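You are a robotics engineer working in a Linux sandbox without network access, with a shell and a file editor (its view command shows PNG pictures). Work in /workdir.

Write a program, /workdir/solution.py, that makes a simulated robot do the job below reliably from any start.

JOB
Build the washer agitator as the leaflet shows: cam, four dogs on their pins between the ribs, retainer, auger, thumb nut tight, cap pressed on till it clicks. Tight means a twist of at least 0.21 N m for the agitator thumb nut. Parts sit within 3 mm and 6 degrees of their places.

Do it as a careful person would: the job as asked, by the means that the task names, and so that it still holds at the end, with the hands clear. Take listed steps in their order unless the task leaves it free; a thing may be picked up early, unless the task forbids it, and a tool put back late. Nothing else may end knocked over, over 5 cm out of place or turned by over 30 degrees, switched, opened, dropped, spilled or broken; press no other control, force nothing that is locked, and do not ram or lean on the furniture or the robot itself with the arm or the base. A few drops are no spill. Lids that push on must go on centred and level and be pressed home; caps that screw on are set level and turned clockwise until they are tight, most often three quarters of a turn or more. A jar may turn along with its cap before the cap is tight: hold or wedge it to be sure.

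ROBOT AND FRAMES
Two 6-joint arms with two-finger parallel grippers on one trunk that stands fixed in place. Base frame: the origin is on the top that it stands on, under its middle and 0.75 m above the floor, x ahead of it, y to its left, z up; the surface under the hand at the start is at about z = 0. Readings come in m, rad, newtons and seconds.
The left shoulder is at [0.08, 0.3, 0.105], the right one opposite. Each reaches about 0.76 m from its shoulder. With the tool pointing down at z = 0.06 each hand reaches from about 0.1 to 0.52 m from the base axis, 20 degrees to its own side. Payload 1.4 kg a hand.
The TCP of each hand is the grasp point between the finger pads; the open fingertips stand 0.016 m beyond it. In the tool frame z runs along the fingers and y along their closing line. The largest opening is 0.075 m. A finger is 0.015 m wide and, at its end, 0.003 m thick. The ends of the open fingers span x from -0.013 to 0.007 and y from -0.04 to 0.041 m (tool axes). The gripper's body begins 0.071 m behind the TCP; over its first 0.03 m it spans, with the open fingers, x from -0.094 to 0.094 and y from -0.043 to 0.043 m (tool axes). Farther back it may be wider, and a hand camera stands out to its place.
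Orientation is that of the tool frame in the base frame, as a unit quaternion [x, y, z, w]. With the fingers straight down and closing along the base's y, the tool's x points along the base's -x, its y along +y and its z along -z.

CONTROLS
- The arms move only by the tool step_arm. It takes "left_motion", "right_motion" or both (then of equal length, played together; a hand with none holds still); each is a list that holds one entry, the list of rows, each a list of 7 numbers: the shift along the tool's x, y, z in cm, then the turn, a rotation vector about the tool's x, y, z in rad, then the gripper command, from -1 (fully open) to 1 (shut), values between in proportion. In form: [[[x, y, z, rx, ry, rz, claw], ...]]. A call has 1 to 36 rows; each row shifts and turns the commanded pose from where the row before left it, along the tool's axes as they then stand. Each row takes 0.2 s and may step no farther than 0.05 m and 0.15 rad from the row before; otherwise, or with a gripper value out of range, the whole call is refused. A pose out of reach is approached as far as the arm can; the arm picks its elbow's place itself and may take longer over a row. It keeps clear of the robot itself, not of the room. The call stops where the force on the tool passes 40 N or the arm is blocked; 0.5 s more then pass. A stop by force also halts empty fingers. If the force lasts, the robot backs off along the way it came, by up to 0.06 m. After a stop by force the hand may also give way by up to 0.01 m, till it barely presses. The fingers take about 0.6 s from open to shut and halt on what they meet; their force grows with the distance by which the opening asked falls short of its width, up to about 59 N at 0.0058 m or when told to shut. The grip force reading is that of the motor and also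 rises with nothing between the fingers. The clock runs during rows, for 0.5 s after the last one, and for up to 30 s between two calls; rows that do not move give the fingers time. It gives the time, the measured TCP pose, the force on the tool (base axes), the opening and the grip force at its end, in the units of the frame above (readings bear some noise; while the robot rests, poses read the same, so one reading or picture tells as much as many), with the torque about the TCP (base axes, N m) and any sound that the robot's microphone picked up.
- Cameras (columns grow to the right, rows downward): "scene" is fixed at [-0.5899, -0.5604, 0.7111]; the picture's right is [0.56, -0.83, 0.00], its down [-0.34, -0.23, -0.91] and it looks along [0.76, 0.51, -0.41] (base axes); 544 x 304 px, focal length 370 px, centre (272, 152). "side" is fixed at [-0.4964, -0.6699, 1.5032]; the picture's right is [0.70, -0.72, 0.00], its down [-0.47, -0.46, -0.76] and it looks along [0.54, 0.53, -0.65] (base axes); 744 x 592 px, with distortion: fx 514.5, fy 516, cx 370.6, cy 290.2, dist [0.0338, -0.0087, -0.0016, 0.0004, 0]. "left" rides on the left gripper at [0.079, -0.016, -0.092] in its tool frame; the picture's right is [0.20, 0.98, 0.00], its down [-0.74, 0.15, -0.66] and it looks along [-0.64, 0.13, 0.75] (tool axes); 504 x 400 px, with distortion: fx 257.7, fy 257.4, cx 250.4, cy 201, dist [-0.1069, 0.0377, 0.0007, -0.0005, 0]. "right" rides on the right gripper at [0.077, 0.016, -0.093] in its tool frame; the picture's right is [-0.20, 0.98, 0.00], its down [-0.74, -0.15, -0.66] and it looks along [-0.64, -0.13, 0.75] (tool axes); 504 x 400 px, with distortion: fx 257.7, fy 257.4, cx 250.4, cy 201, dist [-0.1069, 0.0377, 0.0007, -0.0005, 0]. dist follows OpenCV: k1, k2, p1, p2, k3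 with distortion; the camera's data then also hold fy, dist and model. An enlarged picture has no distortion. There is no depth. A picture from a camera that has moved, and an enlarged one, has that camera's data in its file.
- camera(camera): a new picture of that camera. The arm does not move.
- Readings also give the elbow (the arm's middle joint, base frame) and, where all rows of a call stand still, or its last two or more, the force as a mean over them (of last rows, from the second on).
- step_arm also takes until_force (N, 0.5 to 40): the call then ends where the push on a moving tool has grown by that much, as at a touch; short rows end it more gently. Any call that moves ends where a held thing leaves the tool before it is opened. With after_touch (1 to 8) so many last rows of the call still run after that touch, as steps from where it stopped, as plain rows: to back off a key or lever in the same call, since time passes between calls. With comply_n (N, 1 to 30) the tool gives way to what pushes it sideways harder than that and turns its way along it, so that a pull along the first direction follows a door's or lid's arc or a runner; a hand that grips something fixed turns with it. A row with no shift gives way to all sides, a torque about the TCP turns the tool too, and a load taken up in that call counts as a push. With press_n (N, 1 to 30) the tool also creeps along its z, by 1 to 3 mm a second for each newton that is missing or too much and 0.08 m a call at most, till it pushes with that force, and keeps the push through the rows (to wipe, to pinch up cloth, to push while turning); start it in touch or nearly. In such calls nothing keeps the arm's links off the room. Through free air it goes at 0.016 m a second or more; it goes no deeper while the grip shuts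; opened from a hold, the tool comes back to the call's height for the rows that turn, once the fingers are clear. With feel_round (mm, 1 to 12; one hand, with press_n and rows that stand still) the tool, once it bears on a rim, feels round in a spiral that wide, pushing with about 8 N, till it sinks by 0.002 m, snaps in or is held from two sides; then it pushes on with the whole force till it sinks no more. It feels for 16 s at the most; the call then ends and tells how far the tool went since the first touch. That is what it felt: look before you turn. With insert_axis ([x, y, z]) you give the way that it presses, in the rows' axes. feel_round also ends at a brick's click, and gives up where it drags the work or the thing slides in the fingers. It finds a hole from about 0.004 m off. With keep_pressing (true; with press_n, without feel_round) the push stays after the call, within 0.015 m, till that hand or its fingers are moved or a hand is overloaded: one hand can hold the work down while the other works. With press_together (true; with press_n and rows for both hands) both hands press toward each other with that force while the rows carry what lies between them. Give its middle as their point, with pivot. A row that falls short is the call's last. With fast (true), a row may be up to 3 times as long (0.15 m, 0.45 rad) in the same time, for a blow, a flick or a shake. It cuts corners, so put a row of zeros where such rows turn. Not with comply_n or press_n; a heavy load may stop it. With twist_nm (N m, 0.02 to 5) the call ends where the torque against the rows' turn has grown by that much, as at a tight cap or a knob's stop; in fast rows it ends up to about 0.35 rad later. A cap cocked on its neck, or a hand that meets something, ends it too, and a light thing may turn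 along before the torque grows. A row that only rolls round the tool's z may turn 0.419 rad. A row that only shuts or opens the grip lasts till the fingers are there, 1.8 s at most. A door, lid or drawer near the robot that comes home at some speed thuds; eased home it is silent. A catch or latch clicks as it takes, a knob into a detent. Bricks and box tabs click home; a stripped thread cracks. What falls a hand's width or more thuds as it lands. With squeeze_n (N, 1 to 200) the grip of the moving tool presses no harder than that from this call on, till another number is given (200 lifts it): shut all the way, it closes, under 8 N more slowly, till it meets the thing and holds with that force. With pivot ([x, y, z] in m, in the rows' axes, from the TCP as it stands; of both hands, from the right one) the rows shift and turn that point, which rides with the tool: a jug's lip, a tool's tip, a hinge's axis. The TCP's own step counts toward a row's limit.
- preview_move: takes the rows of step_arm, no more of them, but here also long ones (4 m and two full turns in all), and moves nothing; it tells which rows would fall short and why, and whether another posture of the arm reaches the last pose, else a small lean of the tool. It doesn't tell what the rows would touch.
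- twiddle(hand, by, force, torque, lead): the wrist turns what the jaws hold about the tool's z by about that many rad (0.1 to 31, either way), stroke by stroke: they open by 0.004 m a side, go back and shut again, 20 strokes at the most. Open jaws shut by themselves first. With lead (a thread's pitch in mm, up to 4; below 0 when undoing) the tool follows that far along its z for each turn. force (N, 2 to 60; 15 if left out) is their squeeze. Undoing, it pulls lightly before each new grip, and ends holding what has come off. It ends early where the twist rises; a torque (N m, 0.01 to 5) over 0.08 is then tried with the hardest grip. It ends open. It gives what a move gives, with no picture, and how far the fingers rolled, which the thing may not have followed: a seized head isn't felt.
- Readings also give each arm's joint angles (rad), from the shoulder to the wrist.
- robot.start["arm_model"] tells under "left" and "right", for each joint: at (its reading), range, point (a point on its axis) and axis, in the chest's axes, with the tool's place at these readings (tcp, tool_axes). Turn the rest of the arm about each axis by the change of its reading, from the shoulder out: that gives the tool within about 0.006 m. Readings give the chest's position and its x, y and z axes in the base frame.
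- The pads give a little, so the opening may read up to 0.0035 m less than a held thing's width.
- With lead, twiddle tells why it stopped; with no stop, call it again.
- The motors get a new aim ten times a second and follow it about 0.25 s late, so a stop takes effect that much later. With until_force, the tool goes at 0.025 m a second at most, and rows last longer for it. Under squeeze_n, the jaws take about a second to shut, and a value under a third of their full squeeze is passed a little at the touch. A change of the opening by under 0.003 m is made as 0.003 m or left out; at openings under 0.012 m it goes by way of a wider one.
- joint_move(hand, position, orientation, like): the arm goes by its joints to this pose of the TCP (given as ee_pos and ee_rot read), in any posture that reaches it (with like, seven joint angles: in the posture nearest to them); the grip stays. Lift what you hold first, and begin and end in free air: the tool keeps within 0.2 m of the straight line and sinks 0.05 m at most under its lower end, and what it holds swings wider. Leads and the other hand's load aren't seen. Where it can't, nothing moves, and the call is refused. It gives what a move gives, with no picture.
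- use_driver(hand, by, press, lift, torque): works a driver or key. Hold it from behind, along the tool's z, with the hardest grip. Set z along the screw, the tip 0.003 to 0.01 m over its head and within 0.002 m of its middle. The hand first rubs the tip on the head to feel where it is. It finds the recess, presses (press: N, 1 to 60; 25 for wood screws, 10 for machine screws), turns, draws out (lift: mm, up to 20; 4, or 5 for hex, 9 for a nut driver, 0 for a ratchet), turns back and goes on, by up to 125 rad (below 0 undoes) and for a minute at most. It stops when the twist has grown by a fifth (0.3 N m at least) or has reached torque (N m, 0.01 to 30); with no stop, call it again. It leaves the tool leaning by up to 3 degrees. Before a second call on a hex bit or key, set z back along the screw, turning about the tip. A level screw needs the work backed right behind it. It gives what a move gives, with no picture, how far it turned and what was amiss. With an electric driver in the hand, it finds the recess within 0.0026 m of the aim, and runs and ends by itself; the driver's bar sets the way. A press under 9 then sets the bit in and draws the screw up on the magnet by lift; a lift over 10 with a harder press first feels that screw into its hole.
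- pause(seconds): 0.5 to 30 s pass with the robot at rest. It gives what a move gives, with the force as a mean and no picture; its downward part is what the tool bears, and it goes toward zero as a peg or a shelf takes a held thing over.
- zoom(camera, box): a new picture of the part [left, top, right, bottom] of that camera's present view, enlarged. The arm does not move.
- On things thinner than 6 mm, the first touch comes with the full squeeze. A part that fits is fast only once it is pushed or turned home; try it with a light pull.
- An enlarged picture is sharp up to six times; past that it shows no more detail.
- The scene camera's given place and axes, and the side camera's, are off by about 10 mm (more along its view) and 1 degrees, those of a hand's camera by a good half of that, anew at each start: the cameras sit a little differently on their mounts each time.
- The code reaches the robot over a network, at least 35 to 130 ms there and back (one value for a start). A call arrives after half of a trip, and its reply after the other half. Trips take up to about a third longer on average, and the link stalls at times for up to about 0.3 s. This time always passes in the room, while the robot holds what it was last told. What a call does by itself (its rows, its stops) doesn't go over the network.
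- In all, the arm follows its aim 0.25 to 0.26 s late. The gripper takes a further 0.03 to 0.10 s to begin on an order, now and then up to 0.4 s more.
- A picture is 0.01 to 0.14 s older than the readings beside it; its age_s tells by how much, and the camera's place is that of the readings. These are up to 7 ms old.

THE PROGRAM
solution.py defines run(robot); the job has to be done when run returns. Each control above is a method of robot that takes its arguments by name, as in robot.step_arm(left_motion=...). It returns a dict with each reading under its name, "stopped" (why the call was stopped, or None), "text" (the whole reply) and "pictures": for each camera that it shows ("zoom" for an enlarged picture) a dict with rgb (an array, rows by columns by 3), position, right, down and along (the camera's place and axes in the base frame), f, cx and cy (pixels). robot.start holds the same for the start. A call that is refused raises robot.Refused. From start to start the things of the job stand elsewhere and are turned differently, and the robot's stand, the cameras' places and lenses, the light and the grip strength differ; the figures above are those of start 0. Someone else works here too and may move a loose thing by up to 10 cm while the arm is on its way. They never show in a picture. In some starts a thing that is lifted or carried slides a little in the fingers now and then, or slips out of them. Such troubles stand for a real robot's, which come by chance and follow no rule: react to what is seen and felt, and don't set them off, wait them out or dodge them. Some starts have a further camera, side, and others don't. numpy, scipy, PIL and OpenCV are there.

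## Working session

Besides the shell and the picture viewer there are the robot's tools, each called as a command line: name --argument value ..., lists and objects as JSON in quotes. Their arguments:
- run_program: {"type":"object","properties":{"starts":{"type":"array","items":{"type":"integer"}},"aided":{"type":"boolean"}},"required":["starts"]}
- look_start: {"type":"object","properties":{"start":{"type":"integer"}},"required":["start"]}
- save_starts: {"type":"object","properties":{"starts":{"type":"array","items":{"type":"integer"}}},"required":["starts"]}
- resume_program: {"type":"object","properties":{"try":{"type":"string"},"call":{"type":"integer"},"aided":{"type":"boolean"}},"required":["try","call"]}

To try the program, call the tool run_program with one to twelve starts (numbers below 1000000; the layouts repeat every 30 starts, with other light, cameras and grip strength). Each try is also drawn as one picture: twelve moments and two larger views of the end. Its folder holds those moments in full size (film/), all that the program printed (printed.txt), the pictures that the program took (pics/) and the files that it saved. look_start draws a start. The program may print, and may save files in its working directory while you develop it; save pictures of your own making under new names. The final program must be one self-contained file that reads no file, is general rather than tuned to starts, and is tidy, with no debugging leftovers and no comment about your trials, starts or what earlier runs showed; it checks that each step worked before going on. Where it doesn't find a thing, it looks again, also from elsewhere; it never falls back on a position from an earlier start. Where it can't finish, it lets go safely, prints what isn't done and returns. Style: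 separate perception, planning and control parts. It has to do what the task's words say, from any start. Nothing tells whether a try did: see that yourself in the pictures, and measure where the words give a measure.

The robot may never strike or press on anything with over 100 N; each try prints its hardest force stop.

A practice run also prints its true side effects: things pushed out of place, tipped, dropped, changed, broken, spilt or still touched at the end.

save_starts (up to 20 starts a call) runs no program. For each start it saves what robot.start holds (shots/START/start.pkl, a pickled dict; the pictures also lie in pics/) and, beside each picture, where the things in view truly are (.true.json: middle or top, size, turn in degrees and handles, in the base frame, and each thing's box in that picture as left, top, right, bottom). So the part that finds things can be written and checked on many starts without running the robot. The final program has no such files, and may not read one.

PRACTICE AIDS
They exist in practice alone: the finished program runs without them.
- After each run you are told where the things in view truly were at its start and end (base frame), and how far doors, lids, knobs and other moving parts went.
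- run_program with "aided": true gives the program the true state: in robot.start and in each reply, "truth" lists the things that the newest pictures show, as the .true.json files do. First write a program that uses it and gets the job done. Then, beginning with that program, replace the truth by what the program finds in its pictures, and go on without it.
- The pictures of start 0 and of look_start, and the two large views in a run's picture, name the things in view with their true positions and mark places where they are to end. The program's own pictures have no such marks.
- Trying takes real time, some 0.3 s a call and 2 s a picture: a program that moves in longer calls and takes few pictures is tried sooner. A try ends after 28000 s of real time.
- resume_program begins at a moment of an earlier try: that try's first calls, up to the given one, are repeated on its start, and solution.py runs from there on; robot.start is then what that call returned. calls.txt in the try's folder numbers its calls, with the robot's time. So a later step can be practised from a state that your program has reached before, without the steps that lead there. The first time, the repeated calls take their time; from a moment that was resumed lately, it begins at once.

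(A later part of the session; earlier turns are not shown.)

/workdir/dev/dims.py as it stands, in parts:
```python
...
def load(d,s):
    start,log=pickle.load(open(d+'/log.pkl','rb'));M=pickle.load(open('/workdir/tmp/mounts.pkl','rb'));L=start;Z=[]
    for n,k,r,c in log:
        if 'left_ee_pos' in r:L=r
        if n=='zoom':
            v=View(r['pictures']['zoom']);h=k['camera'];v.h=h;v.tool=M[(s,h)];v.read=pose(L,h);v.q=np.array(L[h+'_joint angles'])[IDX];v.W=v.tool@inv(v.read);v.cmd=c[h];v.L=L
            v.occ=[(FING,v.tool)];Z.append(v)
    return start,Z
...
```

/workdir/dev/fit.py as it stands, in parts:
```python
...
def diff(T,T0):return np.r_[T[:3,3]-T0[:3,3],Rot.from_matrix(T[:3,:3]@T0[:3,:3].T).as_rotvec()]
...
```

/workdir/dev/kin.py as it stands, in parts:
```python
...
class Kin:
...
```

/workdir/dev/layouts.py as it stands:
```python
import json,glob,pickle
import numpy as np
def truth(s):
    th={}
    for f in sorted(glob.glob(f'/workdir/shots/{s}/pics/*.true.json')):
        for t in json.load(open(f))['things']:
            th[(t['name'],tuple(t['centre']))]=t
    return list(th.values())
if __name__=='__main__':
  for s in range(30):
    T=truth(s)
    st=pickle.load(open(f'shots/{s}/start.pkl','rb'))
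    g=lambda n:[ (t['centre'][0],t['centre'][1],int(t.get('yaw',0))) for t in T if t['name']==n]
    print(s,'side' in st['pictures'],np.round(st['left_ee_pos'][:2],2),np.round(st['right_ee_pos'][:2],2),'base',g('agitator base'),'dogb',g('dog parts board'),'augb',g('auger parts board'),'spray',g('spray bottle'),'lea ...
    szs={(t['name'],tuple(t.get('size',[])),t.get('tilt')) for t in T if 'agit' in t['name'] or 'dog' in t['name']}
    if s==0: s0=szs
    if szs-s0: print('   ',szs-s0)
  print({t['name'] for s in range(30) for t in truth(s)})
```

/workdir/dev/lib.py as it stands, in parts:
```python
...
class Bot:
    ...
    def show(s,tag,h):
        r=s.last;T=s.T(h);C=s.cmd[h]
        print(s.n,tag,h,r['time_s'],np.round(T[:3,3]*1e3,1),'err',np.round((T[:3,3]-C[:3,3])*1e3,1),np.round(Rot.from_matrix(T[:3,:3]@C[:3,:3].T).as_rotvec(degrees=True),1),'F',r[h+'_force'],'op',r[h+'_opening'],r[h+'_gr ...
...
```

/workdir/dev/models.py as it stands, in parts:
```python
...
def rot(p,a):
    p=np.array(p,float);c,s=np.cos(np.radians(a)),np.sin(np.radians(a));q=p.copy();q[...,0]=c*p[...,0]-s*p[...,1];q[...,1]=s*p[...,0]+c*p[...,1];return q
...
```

run_program --starts '[0]'

```text
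start 0: the program ran to its end; ended at 44 s after 54 calls; force stops 0; side effects: none; picture: runs/009_start0/film.png
truly, at the start (base frame, m): agitator base middle [0.231, -0.101, 0.076], turned 102.0 degrees; agitator cam middle [0.269, 0.341, 0.026], turned -83.0 degrees; agitator dog middle [0.362, 0.372, 0.015], turned 7.0 degrees; agitator dog middle [0.369, 0.321, 0.015], turned 7.0 degrees; agitator dog middle [0.375, 0.269, 0.015], turned 7.0 degrees; agitator dog middle [0.382, 0.207, 0.015], turned -155.0 degrees; dog retainer middle [0.283, 0.225, 0.017], turned -83.0 degrees; agitator auger middle [0.341, -0.356, 0.05], turned -100.0 degrees; agitator thumb nut middle [0.294, -0.453, 0.016], turned 180.0 degrees; agitator cap middle [0.364, -0.474, 0.024], turned -100.0 degrees; dog parts board middle [0.32, 0.288, 0.006], turned -83.0 degrees; spray bottle middle [0.544, -0.332, 0.135], turned 21.0 degrees; spray bottle trigger middle [0.51, -0.345, 0.225], turned to -0.0 degrees (shut 0.0, open 20.0); auger parts board middle [0.334, -0.395, 0.006], turned -100.0 degrees; dish sponge middle [0.619, 0.249, 0.016]; carrot top middle [0.605, -0.475, 0.012], turned -154.0 degrees
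truly, at the end (base frame, m): agitator base middle [0.231, -0.101, 0.076], turned 102.0 degrees; agitator cam middle [0.269, 0.341, 0.026], turned -83.0 degrees; agitator dog middle [0.362, 0.372, 0.015], turned 7.0 degrees; agitator dog middle [0.369, 0.321, 0.015], turned 7.0 degrees; agitator dog middle [0.375, 0.269, 0.015], turned 7.0 degrees; agitator dog middle [0.382, 0.207, 0.015], turned -155.0 degrees; dog retainer middle [0.283, 0.225, 0.017], turned -83.0 degrees; agitator auger middle [0.341, -0.356, 0.05], turned -100.0 degrees; agitator thumb nut middle [0.294, -0.453, 0.016], turned 180.0 degrees; agitator cap middle [0.364, -0.474, 0.024], turned -100.0 degrees; dog parts board middle [0.32, 0.288, 0.006], turned -83.0 degrees; auger parts board middle [0.334, -0.395, 0.006], turned -100.0 degrees; spray bottle trigger middle [0.51, -0.345, 0.225], turned to -0.0 degrees (shut 0.0, open 20.0); spray bottle middle [0.544, -0.332, 0.135], turned 21.0 degrees; dish sponge middle [0.619, 0.249, 0.016]; carrot top middle [0.605, -0.475, 0.012], turned -154.0 degrees
truly, parts that move: spray bottle trigger turns from 0 (shut) to 20 (open) degrees: -0 at the start, -0 to -0 on the way, -0 at the end
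.3  0.4 -0.7 -2.   2.8  2.8] [ 5.3  5.4 -5.7  4.9 -6.4 -2.2] [-0.9  0.4  0.5]
0 2 [ 0.3  0.4 -0.7  2.  -1.2 -1.2] [ 5.3  5.4 -5.7 -3.   3.8  3.8] [0.  0.1 0.1]
0 3 [ 0.3  0.4 -0.7 -2.   3.8  0.8] [ 5.3  5.4 -5.7  3.  -1.2 -4.2] [-0.8  0.9  0.3]
0 4 [-2.7  0.4 -0.7  3.  -1.2  2.8] [ 2.3  5.4 -5.7 -2.   3.8 -2.2] [0.5 0.8 0.1]
0 5 [ 0.3 -0.6 -0.7 -5.   2.8 -4.2] [-4.7  4.4 -5.7 -0.  -2.2  0.8] [-1.3  0.5  0.3]
1 0 [ -1.    4.6 -11.8   2.4  -0.5  -1. ] [  4.    9.6 -16.8  -2.6   4.5  -6. ] [-2.2  0.4 -0.9]
1 1 [ 3.   1.6  4.2 -1.6 -2.5  3. ] [ -2.   11.2 -12.7   3.4   2.5  -3. ] [ 0.3 -1.   1.3]
1 2 [-4.  -2.4  0.2  3.4  1.5 -4. ] [ 1.   8.8  5.2 -1.6 -3.5  1. ] [ 1.   1.4 -0.8]
1 3 [ 1.  -2.4 -0.8  0.4 -2.5 -1. ] [-4.  -7.4  4.2  5.4  2.5 -6. ] [-0.1 -0.3 -0.3]
1 4 [-4.  -2.4 -0.8 -1.6  1.5 -1. ] [ 1.  -9.8  4.2  3.4 -3.5 -7. ] [-0.4  1.4 -0.6]
1 5 [ 1.   1.6 -2.8  2.4 -0.5  3. ] [-4.  -8.2  2.2 -2.6  4.5 -4.1] [ 0.  -0.2 -0.1]
2 0 [-3.5 -1.9 -8.   1.4 -3.3 -2.4] [ -8.5  -6.9 -13.    6.4   0.5  -7.4] [-1.4  0.9 -2. ]
2 1 [ 0.5 -1.9  5.  -2.6 -3.3  0.6] [-8.  -8.8 -7.9  3.8 -8.3 -6.8] [ 0.5 -0.4  0.6]
2 2 [ 5.5  1.1 -1.   1.4  2.7  4.6] [-3.  -7.7  4.  -3.6 -5.7 -2.8] [ 0.1 -1.3  0.3]
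2 3 [ 0.5 -0.9 -1.  -0.6 -1.3  0.6] [ 5.5  4.1 -6.   4.4  3.7  5.6] [-0.7  0.1 -0.1]
2 4 [-4.5 -0.9 -1.  -0.6  0.7 -4.4] [ 0.5  4.1 -6.9  4.4 -4.3  0.6] [-0.6  1.8 -0.3]
2 5 [-1.5 -0.9 -1.  -0.6  0.7 -1.4] [-6.5  4.1 -7.9  4.4 -4.3 -6.4] [-0.6  0.3 -0.1]
3 0 [-0.4  8.  -8.2  2.9  0.8 -3.4] [ 4.6 13.  -3.2  7.9 -4.2  1.6] [-1.5  0.6  0.3]
3 1 [-3.4 -3.  -8.2 -4.1  1.8  3.6] [  1.6  10.1 -13.2   3.8  -3.2  -1.4] [-2.3  1.3 -1.8]
3 2 [ 1.6 -1.  -5.2  4.9 -5.2 -3.4] [ -3.4  -6.  -18.4  -0.1  -0.2   1.6] [ 0.2 -1.  -1.2]
3 3 [-3.4  1.   5.8  0.9 -1.2 -1.4] [  1.6  -4.9 -12.6   5.9  -6.2  -6.4] [1.2 0.8 1.3]
3 4 [ 3.6  1.  -3.2 -0.1  1.8  5.6] [-1.4  6.   1.8  4.9 -4.3 -0.7] [-0.8 -0.6 -0.3]
3 5 [-0.4 -3.  -1.2 -4.1 -1.2  3.6] [ 4.6  3.1 -6.2  0.9  3.8  8.6] [-1.4 -0.  -0.5]
4 0 [ -3.  -10.2  -1.4  -1.4  -2.   -3.3] [  2.  -15.2  -6.4  -6.4   3.    1.7] [-0.4  0.9 -2.5]
4 1 [ 2.   7.8 -0.4  0.6 -0.  -3.3] [-3.  -7.4 -6.8 -5.9 -5.  -8.3] [-0.1 -0.1  1.6]
4 2 [-7.   3.8  1.6  7.6 -2.   3.7] [-2.   8.8 -4.8  1.1 -7.  -4.7] [1.9 1.6 1.4]
4 3 [-2.  -3.2  1.6 -1.4 -0.  -8.3] [-7.   5.6  6.6  3.6 -7.1 -3.3] [-0.   0.9 -0.2]
4 4 [ 2.  -3.2 -1.4  1.6 -0.  -3.3] [-5.1 -8.2  5.2 -3.4 -7.1 -8.3] [ 0.5 -0.1 -0.8]
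4 5 [-3.  -1.2 -0.4 -1.4 -0.   1.7] [ 2.  -9.4 -5.4  3.6 -7.1 -6.7] [-0.6  1.1 -0.2]
```

```bash
cd /workdir; head -26 runs/009_start0/printed.txt; python - <<'E'
import pickle,numpy as np,sys
sys.path.insert(0,'dev')
from lib import *
from kin import *
np.set_printoptions(suppress=True,linewidth=200,precision=2)
st,log=pickle.load(open('runs/008_start0/log.pkl','rb'))
k=Kin(st,'right');i=0
for n,kw,r,c in log:
    if 'right_ee_pos' in r and i<12:
        i+=1;print(r['right_joint angles'],r['right_ee_pos'],r['right_ee_rot'],r['right_force'],r['right_torque'])
print(r.keys()); print([l[2]['text'] for l in log if l[0]=='step_arm'][3])
print([l[2]['pictures']['zoom'] for l in log if l[0]=='zoom'][3].keys()); print({a:b for a,b in [l[2]['pictures']['zoom'] for l in log if l[0]=='zoom'][3].items() if a!='rgb'})
E
```

```text
first [-2.6 -2.6  5.7  5.4  4.8 -1.6]
2.0 [ 2.6  2.6 -2.7 -0.4 -1.8  1.6] [1.6, -0.4, 0.9]
4.0 [ 2.6  2.6 -2.7 -0.4 -1.8  1.6] [0.8, -0.4, 1.4]
6.0 [ 4.6  2.6 -0.7 -0.4  0.2  1.6] [1.9, -0.3, 0.9]
8.0 [ 6.6  2.6  6.3 -0.4  3.2  1.6] [1.6, 0.1, 0.9]
10.0 [6.6 2.6 6.3 3.6 5.2 4.6] [3.3, -1.1, 2.8]
12.0 [6.6 4.6 8.3 5.6 5.2 4.6] [-0.7, -0.4, 0.4]
14.0 [ 8.6  9.6  8.3 10.6  7.2  6.6] [-0.4, -0.8, 0.8]
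16.0 [11.6  9.6  8.3 10.6  9.2 11.6] [0.3, -0.6, 1.0]
14.0 [13.6 11.6  8.3 13.6  9.2 11.6] [-3.9, -1.6, -1.5]
12.0 [13.6 11.6  8.3 13.6  9.2 11.6] [-1.8, -0.2, 0.1]
10.0 [ 8.6 11.6  8.3 13.6  9.2  9.6] [-3.9, 0.3, -1.7]
8.0 [ 8.6 11.6  8.3  8.6  9.2  9.6] [-0.8, 0.3, 0.4]
6.0 [ 9.6 11.6  8.3 10.6  9.2  9.6] [-4.4, 1.1, -2.2]
4.0 [8.6 9.6 8.3 8.6 7.2 8.6] [0.7, 1.1, -1.3]
2.0 [ 8.6 11.6  8.3  6.6  7.2  8.6] [0.0, 0.6, -1.4]
0.0 [2.6 9.6 8.3 5.6 5.2 2.6] [0.6, 1.0, -1.7]
-2.0 [1.6 9.6 4.3 5.6 3.2 2.6] [0.2, 1.0, -0.6]
-4.0 [-0.4  9.6  1.3  3.6  3.2  2.6] [-2.7, 0.7, -3.8]
-6.0 [-3.4  5.6  1.3 -1.4  2.2  1.6] [-0.6, 0.9, -2.0]
-8.0 [-5.4  0.6  1.3 -7.4  0.2 -5.4] [3.5, 1.8, 1.5]
-10.0 [ -3.4  -1.4   1.3 -10.4   0.2  -5.4] [1.8, -1.1, -0.3]
-12.0 [ -7.4  -4.4  -2.7 -10.4   0.2  -7.4] [1.4, 1.0, 0.3]
pause [ -9.4  -4.4  -2.7 -10.4   0.2  -7.4]
0 0 [ 0.3  0.4 -1.7  2.  -4.2 -4.2] [ 5.3  5.4  3.3  7.  -9.2  0.8] [-0.2 -0.6  0.1]
0 1 [ 0.3  0.4 -0.7 -2.   2.8  2.8] [ 5.3  5.4 -5.7  4.9 -6.4 -2.2] [-0.9  0.4  0.5]
[0.009, 0.457, 0.0, 1.283, 1.433, 1.562, 0.007] [0.3968, -0.2954, 0.1212] [-0.001, 1.0, 0.004, -0.015] [-0.1, -0.3, 0.5] [0.02, -0.02, 0.03]
[0.009, 0.457, 0.0, 1.283, 1.433, 1.562, 0.007] [0.3968, -0.2954, 0.1212] [-0.001, 1.0, 0.004, -0.015] [-0.7, 1.2, 0.5] [0.01, -0.01, 0.0]
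[0.009, 0.457, 0.0, 1.283, 1.433, 1.562, 0.007] [0.3968, -0.2953, 0.1212] [-0.002, 1.0, 0.004, -0.015] [0.1, 0.2, -0.3] [-0.02, 0.02, -0.01]
[0.009, 0.457, 0.0, 1.283, 1.433, 1.562, 0.007] [0.3968, -0.2953, 0.1212] [-0.002, 1.0, 0.004, -0.015] [-0.4, -0.1, 0.6] [-0.03, -0.01, -0.01]
[0.009, 0.457, 0.0, 1.283, 1.433, 1.562, 0.007] [0.3968, -0.2953, 0.1212] [-0.002, 1.0, 0.004, -0.015] [-0.5, 0.0, 0.7] [-0.02, 0.02, 0.0]
[0.009, 0.457, 0.0, 1.283, 1.433, 1.562, 0.007] [0.3968, -0.2952, 0.1212] [-0.002, 1.0, 0.004, -0.015] [0.5, 0.4, -1.2] [0.01, -0.01, -0.02]
[0.009, 0.457, 0.0, 1.283, 1.433, 1.562, 0.007] [0.3968, -0.2953, 0.1212] [-0.002, 1.0, 0.004, -0.015] [-0.3, -0.1, 0.1] [0.0, -0.01, -0.02]
[0.009, 0.457, 0.0, 1.283, 1.433, 1.562, 0.007] [0.3968, -0.2953, 0.1212] [-0.002, 1.0, 0.004, -0.015] [-0.7, 0.2, -0.7] [0.02, 0.02, 0.02]
[0.009, 0.457, 0.0, 1.283, 1.433, 1.562, 0.007] [0.3968, -0.2953, 0.1212] [-0.002, 1.0, 0.004, -0.015] [-0.7, 0.1, 0.2] [0.0, -0.01, 0.03]
[0.009, 0.457, 0.0, 1.283, 1.433, 1.562, 0.007] [0.3968, -0.2953, 0.1212] [-0.002, 1.0, 0.004, -0.015] [0.0, 0.0, 0.9] [0.0, -0.02, -0.03]
[0.009, 0.457, 0.0, 1.283, 1.433, 1.562, 0.007] [0.3968, -0.2953, 0.1212] [-0.002, 1.0, 0.004, -0.015] [-0.3, 0.4, 0.0] [0.03, -0.03, -0.03]
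[0.009, 0.457, 0.0, 1.283, 1.433, 1.562, 0.007] [0.3968, -0.2953, 0.1212] [-0.002, 1.0, 0.004, -0.015] [-0.2, 0.2, 0.3] [0.0, -0.01, 0.02]
dict_keys(['stopped', 'text', '2.14 times; it has an f, cx and cy of its own', 'truth', 'pictures'])
time_s: 15.9
left_ee_pos: [0.2496, 0.3243, 0.0996]
left_ee_rot: [-0.131, 0.989, -0.006, -0.062]
left_force: [-2.5, -0.4, -1.2]
left_torque: [0.05, 0.01, 0.03]
left_opening: 0.075
left_gripper_force: 0.0
left_joint angles: [-0.159, -0.021, 0.0, 1.976, 1.309, 1.562, 0.105]
left_elbow: [0.074, 0.302, 0.3689]
right_ee_pos: [0.3968, -0.2952, 0.1212]
right_ee_rot: [-0.002, 1.0, 0.004, -0.015]
right_force: [0.5, 0.4, -1.2]
right_torque: [0.01, -0.01, -0.02]
right_opening: 0.075
right_gripper_force: 0.0
right_joint angles: [0.009, 0.457, 0.0, 1.283, 1.433, 1.562, 0.007]
right_elbow: [0.196, -0.299, 0.3419]
left joints allow a turn about the tool's z of: [2.269, -2.094]
chest position: [0.0001, -0.0001, 0.1049]
chest axes: [[1.0, 0.0, 0.0], [0.0, 1.0, 0.0], [0.0, 0.0, 1.0]]
dict_keys(['position', 'right', 'down', 'along', 'f', 'cx', 'cy', 'age_s', 'rgb'])
{'position': array([0.19, 0.29, 0.2 ]), 'right': array([-0.45,  0.89,  0.03]), 'down': array([0.74, 0.36, 0.56]), 'along': array([ 0.49,  0.27, -0.83]), 'f': 510.9, 'cx': 242.2, 'cy': 262.9, 'age_s': 0.019}
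```

```bash
cd /workdir
cat > tmp/t.py <<'E'
import sys; sys.path.insert(0,'/workdir/dev')
from dims import *
import json,glob
np.set_printoptions(suppress=True,linewidth=200,precision=2)
C={};W=[]
for s in range(30):
    st=pickle.load(open(f'shots/{s}/start.pkl','rb'))
    for h in('left','right'):
        rgb=st['pictures'][h]['rgb'].astype(np.float32);f=glob.glob(f'shots/{s}/pics/*{h}.true.json')[0]
        lum=rgb.min(2);w=rgb[(lum>np.percentile(lum,75))&(lum<=np.percentile(lum,92))].mean(0);W.append(w)
        hsv=cv2.cvtColor(np.clip(cv2.blur(rgb,(3,3))/w,0,2).astype(np.float32),cv2.COLOR_RGB2HSV)
        for t in json.load(open(f))['things']:
            l,tp,r,b=t['box']
            if min(l,tp)<2 or r>501 or b>397:continue
            n=t['name'];u,v={'dog retainer':((3*l+r)//4,(tp+b)//2),'agitator cam':((4*l+r)//5,(tp+b)//2)}.get(n,((l+r)//2,(tp+b)//2))
            C.setdefault(n,[]).append(hsv[v,u])
print(np.min(W,0),np.max(W,0))
for n,c in C.items():print(n,len(c),np.percentile(c,[10,50,90],axis=0).T.tolist() if 0 else np.percentile(c,[10,50,90],axis=0).T.ravel())
# free spots
from layouts import truth
for s in range(30):
    T={t['name']:t for t in truth(s)};B=np.array(T['agitator base']['centre'][:2]);D=T['dog parts board']
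    X,Y=np.meshgrid(np.arange(.08,.42,.005),np.arange(-.1,.2,.005));P=np.c_[X.ravel(),Y.ravel()]
    q=np.abs(rot(P-D['centre'][:2],-D['yaw']))-[.115,.105];db=np.linalg.norm(np.maximum(q,0),axis=1)
    c=np.minimum(np.minimum(db,np.linalg.norm(P-B,axis=1)-.1),np.linalg.norm(P,axis=1)-.07)
    r=np.maximum(np.linalg.norm(P-[.06,.3],axis=1),np.linalg.norm(P-[.06,-.3],axis=1));o=[]
    for m in(.05,.06):
        for sel in(P[:,0]<.22,P[:,0]>=.22):
            ok=(c>m)&sel
            o.append('(%.2f %.2f r%.2f)'%(*P[ok][r[ok].argmin()],r[ok].min()) if ok.any() else '-')
    print(s,B,*o)
E
python tmp/t.py
```

```text
Traceback (most recent call last):
  File "/workdir/tmp/t.py", line 13, in <module>
    l,tp,r,b=t['box']
             ~^^^^^^^
KeyError: 'box'
```

```bash
cd /workdir; sed -i "s/l,tp,r,b=t\['box'\]/l,tp,r,b=t.get('box',[0,0,0,0])/" tmp/t.py; python tmp/t.py
```

```text
[159.18 159.44 147.04] [253.09 247.2  244.4 ]
agitator dog 85 [216.36 218.17 219.47   0.65   0.7    0.73   0.77   0.92   0.96]
dish sponge 28 [ 47.16 121.59 130.43   0.29   0.37   0.44   0.3    0.39   0.62]
spray bottle 22 [ 41.61 146.9  228.4    0.01   0.02   0.3    0.51   0.83   1.01]
carrot top 11 [23.56 25.08 26.66  0.7   0.74  0.76  0.87  0.97  1.  ]
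agitator cap 14 [182.13 184.25 184.95   0.62   0.65   0.67   0.59   0.7    0.72]
agitator auger 9 [219.73 229.3  238.34   0.01   0.01   0.04   1.02   1.06   1.11]
agitator thumb nut 9 [23.12 35.6  49.79  0.05  0.08  0.16  0.16  0.19  0.21]
auger parts board 5 [28.92 30.17 31.16  0.41  0.54  0.58  0.42  0.47  0.56]
scrap saucer 1 [87.77 87.77 87.77  0.02  0.02  0.02  0.82  0.82  0.82]
celery stub 4 [88.7  91.08 93.08  0.4   0.5   0.52  0.68  0.73  0.75]
0 [ 0.23 -0.1 ] (0.12 0.00 r0.31) (0.22 0.05 r0.38) (0.13 0.03 r0.33) (0.22 0.06 r0.39)
1 [ 0.26 -0.11] (0.12 0.00 r0.31) (0.32 0.03 r0.41) (0.13 0.00 r0.31) (0.37 0.01 r0.43)
2 [ 0.21 -0.1 ] (0.12 0.02 r0.33) (0.22 0.05 r0.38) (0.13 0.04 r0.35) (0.22 0.06 r0.39)
3 [ 0.22 -0.16] (0.12 0.00 r0.31) (0.22 0.00 r0.34) (0.13 0.00 r0.31) (0.22 0.00 r0.34)
4 [ 0.18 -0.11] (0.12 0.03 r0.34) (0.28 0.01 r0.37) (0.10 0.09 r0.39) (0.30 0.00 r0.38)
5 [ 0.22 -0.13] (0.12 0.00 r0.31) (0.22 0.02 r0.36) (0.13 0.01 r0.31) (0.29 0.02 r0.39)
6 [ 0.21 -0.1 ] (0.12 0.03 r0.34) (0.22 0.06 r0.39) (0.13 0.05 r0.35) (0.22 0.07 r0.40)
7 [ 0.24 -0.13] (0.12 0.00 r0.31) (0.22 0.02 r0.36) (0.13 0.00 r0.31) (0.32 0.02 r0.41)
8 [ 0.25 -0.15] (0.12 0.00 r0.31) (0.22 0.00 r0.34) (0.13 0.00 r0.31) (0.22 0.01 r0.34)
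9 [ 0.21 -0.08] (0.12 0.04 r0.34) (0.34 0.00 r0.41) (0.12 0.05 r0.36) (0.36 0.00 r0.42)
10 [ 0.26 -0.1 ] (0.12 0.00 r0.31) (0.33 0.03 r0.43) (0.13 0.00 r0.31) (0.38 0.01 r0.44)
11 [ 0.23 -0.11] (0.12 0.00 r0.31) (0.29 0.03 r0.40) (0.13 0.02 r0.33) (0.34 0.00 r0.41)
12 [ 0.2  -0.08] (0.12 0.04 r0.34) (0.22 0.07 r0.40) (0.12 0.06 r0.36) (0.22 0.08 r0.41)
13 [ 0.22 -0.08] (0.12 0.03 r0.34) (0.22 0.07 r0.40) (0.13 0.05 r0.35) (0.22 0.08 r0.41)
14 [ 0.2  -0.09] (0.12 0.03 r0.34) (0.23 0.06 r0.39) (0.13 0.05 r0.35) (0.23 0.07 r0.40)
15 [ 0.28 -0.11] (0.12 0.00 r0.31) (0.22 0.04 r0.37) (0.13 0.00 r0.31) (0.22 0.05 r0.38)
16 [ 0.3 -0.2] (0.12 0.00 r0.31) (0.22 0.00 r0.34) (0.13 0.00 r0.31) (0.22 0.00 r0.34)
17 [ 0.24 -0.09] (0.12 0.01 r0.31) (0.22 0.07 r0.40) (0.13 0.03 r0.34) (0.22 0.08 r0.41)
18 [ 0.18 -0.08] (0.11 0.05 r0.35) (0.31 0.00 r0.39) (0.12 0.07 r0.37) (0.32 0.00 r0.40)
19 [ 0.23 -0.12] (0.12 0.00 r0.31) (0.26 0.03 r0.38) (0.13 0.01 r0.31) (0.32 0.01 r0.40)
20 [ 0.25 -0.16] (0.12 0.00 r0.31) (0.22 0.00 r0.34) (0.13 0.00 r0.31) (0.22 0.00 r0.34)
21 [ 0.32 -0.1 ] (0.12 0.00 r0.31) (0.22 0.01 r0.35) (0.13 0.00 r0.31) (0.22 0.03 r0.36)
22 [ 0.22 -0.12] (0.12 0.00 r0.31) (0.29 0.02 r0.39) (0.13 0.02 r0.33) (0.32 0.01 r0.40)
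23 [ 0.26 -0.15] (0.12 0.00 r0.31) (0.22 0.00 r0.34) (0.13 0.00 r0.31) (0.22 0.01 r0.35)
24 [ 0.25 -0.12] (0.12 0.00 r0.31) (0.30 0.03 r0.40) (0.13 0.00 r0.31) (0.35 0.01 r0.42)
25 [ 0.24 -0.1 ] (0.12 0.00 r0.31) (0.22 0.05 r0.38) (0.13 0.02 r0.32) (0.36 0.00 r0.42)
26 [ 0.23 -0.13] (0.12 0.00 r0.31) (0.22 0.02 r0.36) (0.13 0.00 r0.31) (0.30 0.02 r0.39)
27 [ 0.32 -0.2 ] (0.12 0.00 r0.31) (0.22 0.00 r0.34) (0.13 0.00 r0.31) (0.22 0.00 r0.34)
28 [ 0.24 -0.14] (0.12 0.00 r0.31) (0.22 0.02 r0.35) (0.13 0.00 r0.31) (0.29 0.02 r0.39)
29 [ 0.24 -0.12] (0.12 0.00 r0.31) (0.31 0.02 r0.41) (0.13 0.00 r0.31) (0.36 0.00 r0.42)
```

```bash
mkdir -p /workdir/src; cd /workdir/src; df -h /workdir | tail -1
cat > 10_geometry.py <<'E'
"""Builds the washer agitator: cam, four dogs, retainer, auger, thumb nut and cap.

The hand cameras find the parts by fitting edge models to their pictures. Each arm first
calibrates its camera on its own fingers, and its joints on a part seen from several sides.
The left hand brings what the right cannot reach to a free spot; the right hand assembles.
"""
import copy
import itertools
from collections import namedtuple
from dataclasses import dataclass
from functools import cached_property

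import cv2
import numpy as np
from scipy.ndimage import gaussian_filter1d
from scipy.optimize import least_squares
from scipy.spatial import ConvexHull
from scipy.spatial.transform import Rotation

MM = 1e-3
DEG = np.pi / 180
UP = np.array([0.0, 0.0, 1.0])


class Setback(Exception):
    """A step did not work out; it may be tried again."""


# ======================================================================================
# Geometry: poses are 4 x 4 matrices, alone or in stacks
# ======================================================================================

inverse = np.linalg.inv


def frame(position=(0, 0, 0), turn=(0, 0, 0)):
    pose = np.eye(4)
    pose[:3, :3] = Rotation.from_rotvec(turn).as_matrix()
    pose[:3, 3] = position
    return pose


def spin(angle):
    return frame(turn=angle * UP)


def hand_frame(position, heading, pitch):
    """The tool pointing down, its camera looking along heading, its fingers leaning that way by pitch."""
    return frame(position) @ spin(heading) @ frame(turn=(0, np.pi - pitch, 0))


def apply(pose, points):
    return np.asarray(points) @ np.swapaxes(pose[..., :3, :3], -1, -2) + (
        pose[:3, 3] if pose.ndim == 2 else pose[:, None, :3, 3])


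def raised(pose, height):
    return frame(height * UP) @ pose


def nudge(pose, step):
    """Shifts a pose by step[:3] and turns it about its own origin by step[3:], in the outer axes."""
    moved = frame(turn=step[3:]) @ pose
    moved[:3, 3] = pose[:3, 3] + step[:3]
    return moved


def offset(pose, origin):
    """The step that nudges origin to pose."""
    turn = pose[..., :3, :3] @ np.swapaxes(origin[..., :3, :3], -1, -2)
    return np.concatenate([pose[..., :3, 3] - origin[..., :3, 3], Rotation.from_matrix(turn).as_rotvec()], -1)


def norm(vectors):
    return np.linalg.norm(vectors, axis=-1)


def unit(vectors):
    return vectors / np.maximum(norm(vectors), 1e-12)[..., None]


def apart(a, b):
    """The level distance between two poses."""
    return norm(a[:2, 3] - b[:2, 3])


def yaw_of(pose):
    return np.arctan2(pose[1, 0], pose[0, 0])


def tilt_of(pose):
    return np.arccos(np.clip(pose[2, 2], -1, 1))


def levelled(pose):
    return frame(pose[:3, 3], yaw_of(pose) * UP)


def ring(radius, height, count):
    angles = np.arange(count) * 2 * np.pi / count
    return np.c_[radius * np.cos(angles), radius * np.sin(angles), np.full(count, height)]


def grid(*axes):
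    return np.array(list(itertools.product(*axes)), float)


E
cat > 20_shapes.py <<'E'
# ======================================================================================
# Perception: shapes, given in mm. A piece has edges to look for and may hide other edges.
# ======================================================================================

class Wire:
    """An edge along a chain of corners."""

    def __init__(self, corners):
        self.corners = np.array(corners, float) * MM

    def edges(self, eye, gap):
        """Points about gap apart and the edge's direction at each."""
        sides = np.diff(self.corners, axis=0)
        run = np.r_[0, np.cumsum(norm(sides))]
        count = max(1, round(run[-1] / gap))
        at = (np.arange(count) + 0.5) * run[-1] / count
        side = np.searchsorted(run, at) - 1
        along = unit(sides)[side]
        return self.corners[side] + (at - run[side])[:, None] * along, along

    def hides(self, points, eye):
        return np.zeros(len(points), bool)


class Hull:
    """A convex solid round its corners, without edges of its own."""

    def __init__(self, corners):
        self.planes = ConvexHull(np.array(corners, float) * MM).equations

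    def edges(self, eye, gap):
        return np.empty((0, 3)), np.empty((0, 3))

    def hides(self, points, eye):
        height = points @ self.planes[:, :3].T + self.planes[:, 3] + 0.1 * MM
        climb = (eye - points) @ self.planes[:, :3].T
        crossing = -height / np.where(climb == 0, 1e-12, climb)
        enters = np.where(climb < 0, crossing, 0).max(1)
        return np.maximum(enters, 0) < np.where(climb >= 0, crossing, 1).min(1)


class Lathe:
    """A solid of revolution; its profile (radius, height) runs up the outside."""
    CELL = 0.1 * MM
    RAY_STEPS = np.r_[0.3, 0.6, 1, 1.5, np.arange(2, 20), np.arange(20, 120, 2)] * MM

    def __init__(self, profile, centre=(0, 0, 0), faint=()):
        self.profile = np.array(profile, float) * MM
        self.centre = np.array(centre, float) * MM
        self.circles = [c for i, c in enumerate(self.profile) if c[0] > 0 and i not in faint]
        outline = np.round(self.profile / self.CELL).astype(np.int32) + (0, 1)
        section = cv2.fillPoly(np.zeros(outline.max(0)[::-1] + 3, np.uint8), [outline], 1)
        self.section = cv2.erode(section, np.ones((3, 3), np.uint8)) > 0

    def edges(self, eye, gap):
        points, along = [], []
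        for radius, height in self.circles:
            points.append(ring(radius, height, max(12, int(2 * np.pi * radius / gap))))
            along.append(np.cross(UP, points[-1]) / radius)
        x, y, z = eye - self.centre
        for (r0, z0), (r1, z1) in zip(self.profile, self.profile[1:]):
            if z1 - z0 < 1.5 * MM:
                continue
            grazing = (r0 + (r1 - r0) * (z - z0) / (z1 - z0)) / max(np.hypot(x, y), MM)
            for side in (-1, 1) if abs(grazing) < 1 else ():
                outline = apply(spin(np.arctan2(y, x) + side * np.arccos(grazing)), [(r0, 0, z0), (r1, 0, z1)])
                found = Wire(outline / MM).edges(eye, gap)
                points.append(found[0])
                along.append(found[1])
        return np.vstack(points) + self.centre, np.vstack(along)

    def hides(self, points, eye):
        start, ray = points - self.centre, unit(eye - points)
        near = np.abs(np.cross(start, unit(ray * (1, 1, 0)))[:, 2]) < self.profile[:, 0].max()
        probes = (start[near, None] + ray[near, None] * self.RAY_STEPS[:, None]) / self.CELL
        rows = np.clip(probes[..., 2] + 1.5, 0, self.section.shape[0] - 1).astype(int)
        columns = np.clip(np.hypot(probes[..., 0], probes[..., 1]) + 0.5, 0, self.section.shape[1] - 1).astype(int)
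        near[near] = self.section[rows, columns].any(1)
        return near


def around(corners, angle):
    return apply(spin(angle * DEG), corners)


def base_shape():
    pieces = [Lathe([(0, 11.2), (100, 11.2), (100, 14.7), (49, 30.7), (49, 56), (45.1, 56), (45.1, 68), (43.1, 70),
                     (5, 70), (5, 109.2), (3.75, 110.2), (3.75, 148.7), (2.5, 150), (0, 150)])]
    fin = [(95.2, 14.7), (95.2, 29), (72, 45), (48, 53), (48, 28.7)]
    for angle in (45, 135, 225, 315):
        faces = [around([(r, side, z) for r, z in fin], angle) for side in (-1.6, 1.6)]
        pieces += [Hull(np.vstack(faces)), Wire(faces[0][:4]), Wire(faces[1][:4])]
    return pieces


PIN_RADIUS = 29
DOG_ANGLE = 75


def cam_shape():
    pieces = [Lathe([(5.5, 0), (43, 0), (43, 5.2), (42.2, 6), (11, 6), (11, 34.5), (9.5, 36), (5.5, 36)], faint=[0])]
    for angle in (0, 90, 180, 270):
        pin = around((PIN_RADIUS, 0, 0), angle)
        pieces.append(Lathe([(0, 6), (2.6, 6), (2.6, 20.1), (1.7, 21), (0, 21)], pin))
        for y in (-7.9, 7.9):
            top = pin + around([(10, y - 1, 10), (15, y - 1, 10), (15, y + 1, 10), (10, y + 1, 10)], angle + DOG_ANGLE)
            pieces += [Hull(np.vstack([top, top - 4 * UP])), Wire(top[[0, 1, 2, 3, 0]])]
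    return pieces


def dog_shape():
    def tail(z, inset=0):
        return [(4.5, inset - 6.4, z), (20, inset - 4.4, z), (20, 4.4 - inset, z), (4.5, 6.4 - inset, z)]

    low, high, top = tail(1), tail(13), tail(14, 1)
    return [Lathe([(3.2, 0), (6, 0), (7, 1), (7, 13), (6, 14), (4.2, 14), (3.2, 13)], faint=[0, 1]),
            Hull(low + high + top), Wire(low), Wire(high[:2]), Wire(high[2:]), Wire(top),
            Wire([low[1], high[1]]), Wire([low[2], high[2]])]


def retainer_shape():
    return [Lathe([(11.8, 0), (41, 0), (41, 3), (16, 3), (16, 16.2), (15.2, 17), (11.8, 17)])]


def auger_shape():
    turns = np.linspace(0, 1.15, 80)
    flight = np.c_[61 * np.cos(2 * np.pi * turns), 61 * np.sin(2 * np.pi * turns), 6.5 + 30 * turns]
    return [Lathe([(0, 0), (49, 0), (49, 46), (26, 64), (26, 76), (23, 76), (23, 82.5), (21.5, 84), (4.5, 84),
                   (4.5, 79), (0, 79)], faint=[9]), Wire(flight), Wire(flight - 2 * UP)]


def knob_shape(radius, height, chamfer):
    return [Lathe([(0, 0), (radius, 0), (radius, height - chamfer), (radius - chamfer, height), (0, height)])]


FULL_OPENING = 75 * MM
FINGER_OUTLINE = [(6.3, 21.4, -46), (6, 7.4, -11.5), (5.7, 2.6, 15.8), (4.9, 0, 15.7), (-6.5, 0, 15.2),
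                  (-27.5, 0.4, -10), (-48.5, 2, -33)]
FINGER_SECTIONS = [(16, -6, 3), (-11, -28, 7.5), (-46, -66, 21.5), (-57, -94, 24)]  # z, back edge's x, thickness
PALM = [(-94, 10), (-43, 43), (-90, -57)]


def both_fingers(corners, opening):
    """Corners measured from a pad, placed on either finger."""
    placed = np.array(corners, float) + (0, opening / MM / 2, 0)
    return [placed, placed * (1, -1, 1)]


def hand_cover(opening):
    """What the hand hides from its camera, with a narrow border."""
    sections = [[(x, y, z + 0.7) for x in (6.8, back - 1) for y in (-0.4, thickness + 0.7)]
                for z, back, thickness in FINGER_SECTIONS]
    fingers = [Hull(corners) for a, b in zip(sections, sections[1:]) for corners in both_fingers(a + b, opening)]
    return fingers + [Hull(grid(PALM[0], (-70, 70), PALM[2]))]


E
cat > 25_kinds.py <<'E'
# ======================================================================================
# The parts
# ======================================================================================

Grasp = namedtuple("Grasp", "tool width")  # the tool's pose in the part's frame, and the width between the pads


@dataclass(eq=False)
class Kind:
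    name: str
    shape: list  # pieces; the first is the round body, with its origin at the middle of its foot
    colour: tuple  # ranges of hue, saturation and value, the table being white
    patch: tuple  # radius and height (mm) of a ring on its upper side that has this colour
    bulk: list  # cylinders that enclose it: x, radius, bottom, top (mm)
    period: int = 0  # degrees of turn after which it looks the same; 0 when round
    grasps: list = ()
    count: int = 1


def grasps(width, tip, pitches, headings=(0,), x=0):
    """Grasps from above whose fingertips end tip mm over the part's foot."""
    return [Grasp(frame((x * MM, 0, tip * MM)) @ hand_frame((0, 0, 0), heading * DEG, pitch * DEG)
                  @ frame((0, 0, -16 * MM + 5.5 * MM * np.tan(abs(pitch) * DEG) * -1)), width * MM)
            for heading in headings for pitch in pitches]


BASE = Kind("base", base_shape(), ((185, 240), (0.1, 0.6), (0.2, 0.85)), (30, 70),
            [(0, 100, 0, 32), (0, 92, 0, 43), (0, 72, 0, 54), (0, 49, 0, 70), (0, 5, 0, 151)], 90)
CAM = Kind("cam", cam_shape(), ((38, 62), (0.45, 1), (0.6, 2)), (38, 6),
           [(0, 43, 0, 10), (0, 32, 0, 21), (0, 11, 0, 36)], 90,
           grasps(22, 21, (0, 10, 17, 24), range(0, 90, 15)))
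DOG = Kind("dog", dog_shape(), ((205, 232), (0.5, 1), (0.45, 2)), (5.2, 14),
           [(0, 7, 0, 14), (8, 6.5, 0, 14), (15, 6, 0, 14)], 360,
           grasps(27, 4, (0, 10), (90, 270), x=6.5) + grasps(14, 4.5, (0, -8, -14), (0,), x=-1.5), count=4)
RETAINER = Kind("retainer", retainer_shape(), ((0, 360), (0, 0.2), (0.35, 0.85)), (31, 3),
                [(0, 41, 0, 3), (0, 16, 0, 17)], 0, grasps(32, 5.5, (0, 10, 17, 24)))
AUGER = Kind("auger", auger_shape(), ((0, 360), (0, 0.15), (0.8, 2)), (14, 84),
             [(0, 61, 0, 42), (0, 49, 0, 50), (0, 38, 0, 60), (0, 26, 0, 84)], 360,
             grasps(52, 65, (20, 27, 34, 41), range(0, 360, 20)))
NUT = Kind("thumb nut", knob_shape(13.7, 15, 1), ((0, 360), (0, 0.45), (0, 0.36)), (7, 15),
           [(0, 14, 0, 15)], 0, grasps(28, 2.5, (0, 8, 15)))
CAP = Kind("cap", knob_shape(26.5, 31, 2), ((168, 200), (0.4, 1), (0.3, 1.2)), (15, 31),
           [(0, 26.5, 0, 31)], 0, grasps(53, 14, (0, 10, 17, 24)))


@dataclass(eq=False)
class Thing:
    kind: Kind
    pose: np.ndarray


E
cat > 30_vision.py <<'E'
# ======================================================================================
# Perception: fitting shapes to pictures
# ======================================================================================

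Fit = namedtuple("Fit", "pose score information")
GOOD_FIT = 0.45


class View:
    """An undistorted picture, its camera's pose, and covers: (shape, pose) of what may hide things."""

    def __init__(self, picture, camera, covers=()):
        self.camera, self.covers = camera, list(covers)
        self.focal = picture["f"]
        self.centre = np.array([picture["cx"], picture["cy"]]) - 0.5
        self.rgb = np.asarray(picture["rgb"], np.float32) / 255
        if "dist" in picture:
            given, wanted = (np.array([[self.focal, 0, self.centre[0]], [0, fy, self.centre[1]], [0, 0, 1]])
                             for fy in (picture["fy"], self.focal))
            self.rgb = cv2.undistort(self.rgb, given, np.array(picture["dist"], float), None, wanted)
        self.lab = cv2.cvtColor(self.rgb, cv2.COLOR_RGB2Lab)
        self.size = np.array(self.rgb.shape[1::-1])

    def seen_from(self, origin):
        """The same view, with all poses given in another frame."""
        view = copy.copy(self)
        view.camera = inverse(origin) @ self.camera
        view.covers = [(shape, inverse(origin) @ pose) for shape, pose in self.covers]
        return view

    def behind(self, things):
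        """The same view, in which these things hide what lies behind them."""
        view = copy.copy(self)
        view.covers = self.covers + [(thing.kind.shape, thing.pose) for thing in things]
        return view

    def local(self, points):
        return (points - self.camera[:3, 3]) @ self.camera[:3, :3]

    def pixels(self, points):
        local = self.local(points)
        return self.focal * local[..., :2] / np.maximum(local[..., 2:], MM) + self.centre

    def pixel_size(self, point):
        return max(self.local(point)[2], 0.02) / self.focal

    def read(self, image, pixels):
        pixels = pixels.astype(np.float32)
        return np.concatenate([cv2.remap(image, rows, None, cv2.INTER_LINEAR)
                               for rows in np.array_split(pixels, 1 + len(pixels) // 30000)])

    def shows(self, points, own=()):
        pixels = self.pixels(points)
        shown = np.all((pixels > 4) & (pixels < self.size - 5), 1)
        for shape, pose in [*own, *self.covers]:
            back = inverse(pose)
            for piece in shape:
                shown[shown] = ~piece.hides(apply(back, points[shown]), apply(back, self.camera[:3, 3]))
        return shown

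    def outline(self, shape, pose, gap=4):
        """The shape's visible edge points, gap pixels apart, and their directions, in its own frame."""
        eye = apply(inverse(pose), self.camera[:3, 3])
        edges = [piece.edges(eye, gap * self.pixel_size(pose[:3, 3])) for piece in shape]
        points, along = (np.vstack(part) for part in zip(*edges))
        shown = self.shows(apply(pose, points), [(shape, pose)])
        return points[shown], along[shown]

    def normals(self, pose, points, along):
        ahead = self.pixels(apply(pose, points + 0.1 * MM * along)) - self.pixels(apply(pose, points))
        return unit(ahead)[:, ::-1] * (1, -1)

    @cached_property
    def edge_field(self):
        """Edge strength (up to 1) times the cosine and sine of twice the edge's angle."""
        smooth = cv2.GaussianBlur(self.lab, (0, 0), 1.2)
        gx, gy = cv2.Sobel(smooth, -1, 1, 0) / 8, cv2.Sobel(smooth, -1, 0, 1) / 8
        xx, yy, xy = (gx * gx).sum(2), (gy * gy).sum(2), (gx * gy).sum(2)
        return cv2.GaussianBlur(np.dstack([xx - yy, 2 * xy]) / (xx + yy + 1.5)[..., None], (0, 0), 0.8)

    @cached_property
    def colours(self):
        """Hue, saturation and value, with the table as white."""
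        palest = self.rgb.min(2)
        low, high = np.percentile(palest, (80, 92))
        white = self.rgb[(palest >= low) & (palest <= high)].mean(0)
        return cv2.cvtColor(self.rgb / white, cv2.COLOR_RGB2HSV)

    def share_of_colour(self, colour, points):
        """For each row of points, the share that shows this colour."""
        low, high = np.array(colour, np.float32).T
        return self.read(cv2.inRange(self.colours, low, high), self.pixels(points)).mean(1) / 255

    def nearest_edges(self, pixels, normals, tolerance):
        """For each pixel: how far along its normal the likeliest edge lies, and that edge's strength."""
        reach = int(np.ceil(2.5 * tolerance + 1))
        line = pixels[:, None] + np.arange(-reach - 3, reach + 4)[:, None] * normals[:, None]
        line = np.clip(line, 2, self.size - 3)
        aside = 1.5 * normals[:, None, ::-1] * (1, -1)
        profile = sum(self.read(self.lab, line + k * aside) for k in (-1, 0, 1)) / 3
        slope = norm(gaussian_filter1d(profile, max(0.8, tolerance / 6), axis=1, order=1))
        before, here, after = slope[:, 2:-4], slope[:, 3:-3], slope[:, 4:-2]
        peak = (here > before) & (here >= after)
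        distance = np.arange(-reach, reach + 1) + peak * (before - after) / np.minimum(
            2 * (before - 2 * here + after), -1e-6)
        strength = peak * here ** 2 / (here ** 2 + 1.5 ** 2)
        best = np.arange(len(pixels)), (strength * np.exp(-0.5 * (distance / tolerance) ** 2)).argmax(1)
        return distance[best], strength[best]


def agreement(view, shape, pose, shifts):
    """How well the picture's edges follow the shape's, for each shift of its pose."""
    points, along = view.outline(shape, pose)
    if len(points) < 12:
        return np.zeros(len(shifts))
    some = slice(None, None, 1 + len(points) // 300)
    nx, ny = view.normals(pose, points[some], along[some]).T
    field = view.read(view.edge_field, view.pixels(apply(pose, points[some]) + shifts[:, None]))
    return (field * np.c_[nx * nx - ny * ny, 2 * nx * ny]).sum(2).mean(1)


def refine(view, shape, pose, spread, expected=None):
    """Draws a pose onto the picture's edges. spread is the doubt about the expected pose, per axis."""
    expected = pose if expected is None else expected
    prior = np.diag(np.asarray(spread, float) ** -2)
    for tolerances in ((4, 3, 2.5), (2, 1.5), (1, 1)):
        points, along = view.outline(shape, pose)
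        if len(points) < 15:
            return Fit(pose, 0.0, np.zeros((6, 6)))
        for tolerance in tolerances:
            placed, normals = apply(pose, points), view.normals(pose, points, along)
            distance, strength = view.nearest_edges(view.pixels(placed), normals, tolerance)
            local = view.local(placed)
            rate = np.c_[normals, -(normals * local[:, :2]).sum(1) / local[:, 2]] * view.focal / local[:, 2:]
            rate = rate @ view.camera[:3, :3].T
            jacobian = np.c_[rate, np.cross(placed - pose[:3, 3], rate)]
            step = np.zeros(6)
            for _ in range(4):
                weight = strength / (1 + (2 * (distance - jacobian @ step) / tolerance) ** 2) ** 2 / tolerance ** 2
                information = jacobian.T @ (weight[:, None] * jacobian) / 3
                step = np.linalg.solve(information + prior,
                                       jacobian.T @ (weight * distance) / 3 - prior @ offset(pose, expected))
            pose = nudge(pose, step)
    return Fit(pose, float(np.mean(strength * (np.abs(distance - jacobian @ step) < 1.2))), information)


def track(view, shape, expected, spread, reach, turns=((0, 0, 0),)):
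    """Fits a shape that lies within reach of the expected place, in one of these turns or near it."""
    pixel = view.pixel_size(expected[:3, 3])
    sight = unit(expected[:3, 3] - view.camera[:3, 3])
    steps = np.arange(-int(reach / pixel / 2.5), int(reach / pixel / 2.5) + 1) * 2.5 * pixel
    across = grid(steps, steps) @ view.camera[:3, :2].T
    shifts = np.vstack([across + depth * sight for depth in np.linspace(-reach, reach, 1 + 2 * int(reach / 0.007))
                        - (reach < 0.007) * -reach])
    starts = []
    for turn in turns:
        pose = nudge(expected, np.r_[0, 0, 0, turn])
        scores = agreement(view, shape, pose, shifts)
        starts.append((scores.max(), frame(shifts[scores.argmax()]) @ pose))
    starts.sort(key=lambda start: -start[0])
    return max((refine(view, shape, pose, spread, expected) for _, pose in starts[:2]), key=lambda fit: fit.score)


def best_yaw(view, kind, pose):
    """The pose spun about its axis to where the kind's details show."""
    if not kind.period:
        return pose
    poses = [pose @ spin(angle * DEG) for angle in np.linspace(0, kind.period, 18 + kind.period // 20, False)]
    shifts = grid((-1, 0, 1), (-1, 0, 1), (0,)) * view.pixel_size(pose[:3, 3])
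    return max(poses, key=lambda spun: agreement(view, kind.shape, spun, shifts).max())


def detect(view, kind, floors, spread):
    """All upright things of a kind that stand on one of these heights, the best fit first."""
    radius, height = np.array(kind.patch) * MM
    spacing = 1.5 * MM if radius < 10 * MM else 2 * MM
    tile = grid(*[np.arange(-18 * MM, 18 * MM, spacing)] * 2, floors)
    patch = ring(radius, height, 8)
    corners = grid(np.arange(0.07, 0.56, 0.036), np.arange(-0.7, 0.7, 0.036), (0,))
    candidates = []
    for corner in corners[view.shows(corners + height * UP) & (norm(corners - view.camera[:3, 3]) < 0.48)]:
        shifts = tile[view.share_of_colour(kind.colour, (corner + tile)[:, None] + patch) > 0.6]
        if len(shifts):
            scores = agreement(view, kind.shape[:1], frame(corner), shifts)
            candidates.append((scores.max(), frame(corner + shifts[scores.argmax()])))
    fits = []
    for score, pose in sorted(candidates, key=lambda candidate: -candidate[0])[:2 + 2 * kind.count]:
        if score > 0.25 and all(apart(pose, fit.pose) > 22 * MM for fit in fits):
            body = refine(view, kind.shape[:1], pose, spread)
            fit = refine(view, kind.shape, best_yaw(view, kind, body.pose), spread)
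            if fit.score > GOOD_FIT and view.shows(apply(fit.pose, patch)).mean() > 0.7:
                fits.append(fit)
    return sorted(fits, key=lambda fit: -fit.score)[:kind.count]


def camera_mount(pictures, nominal):
    """The camera's pose on the tool, from the outline of the open fingers in its pictures."""
    fingers = [Wire(corners) for corners in both_fingers(FINGER_OUTLINE, FULL_OPENING)]
    fits = [track(View(picture, nominal), fingers, np.eye(4), [6 * MM] * 3 + [0.4 * DEG] * 3, 21 * MM)
            for picture in pictures]
    steps = [offset(fit.pose, np.eye(4)) for fit in fits if fit.score > 0.8 * max(other.score for other in fits)]
    return inverse(nudge(np.eye(4), np.median(steps, 0))) @ nominal


E
cat > ../dev/build.sh <<'E'
cat /workdir/src/*.py > /workdir/dev/main.py
E
sh ../dev/build.sh; cd ..; cat > tmp/t.py <<'E'
import sys,pickle,time; sys.path.insert(0,'/workdir/dev')
from main import *
from lib import pose
np.set_printoptions(suppress=True,linewidth=200,precision=2)
M=pickle.load(open('tmp/mounts.pkl','rb'));E=[];t=time.time()
for s in range(30):
    st=pickle.load(open(f'shots/{s}/start.pkl','rb'))
    for h in('left','right'):
        p=st['pictures'][h];C=frame(p['position']);C[:3,:3]=Rotation.from_matrix(np.array([p['right'],p['down'],p['along']]).T).as_matrix()
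        m=camera_mount([p],inverse(pose(st,h))@C);E.append(offset(inverse(m),M[(s,h)])*1e3)
print(np.mean(E,0),np.std(E,0),np.abs(E).max(0),time.time()-t)
E
python tmp/t.py
```

```text
/dev/vda        252G  1.7G   80G   3% /
[ 0.01  0.2  -0.23 -0.92 -0.88  0.26] [0.12 0.23 0.32 3.3  3.28 1.68] [ 0.5   1.82  2.09 15.81 11.49  5.03] 5.99618124961853
```

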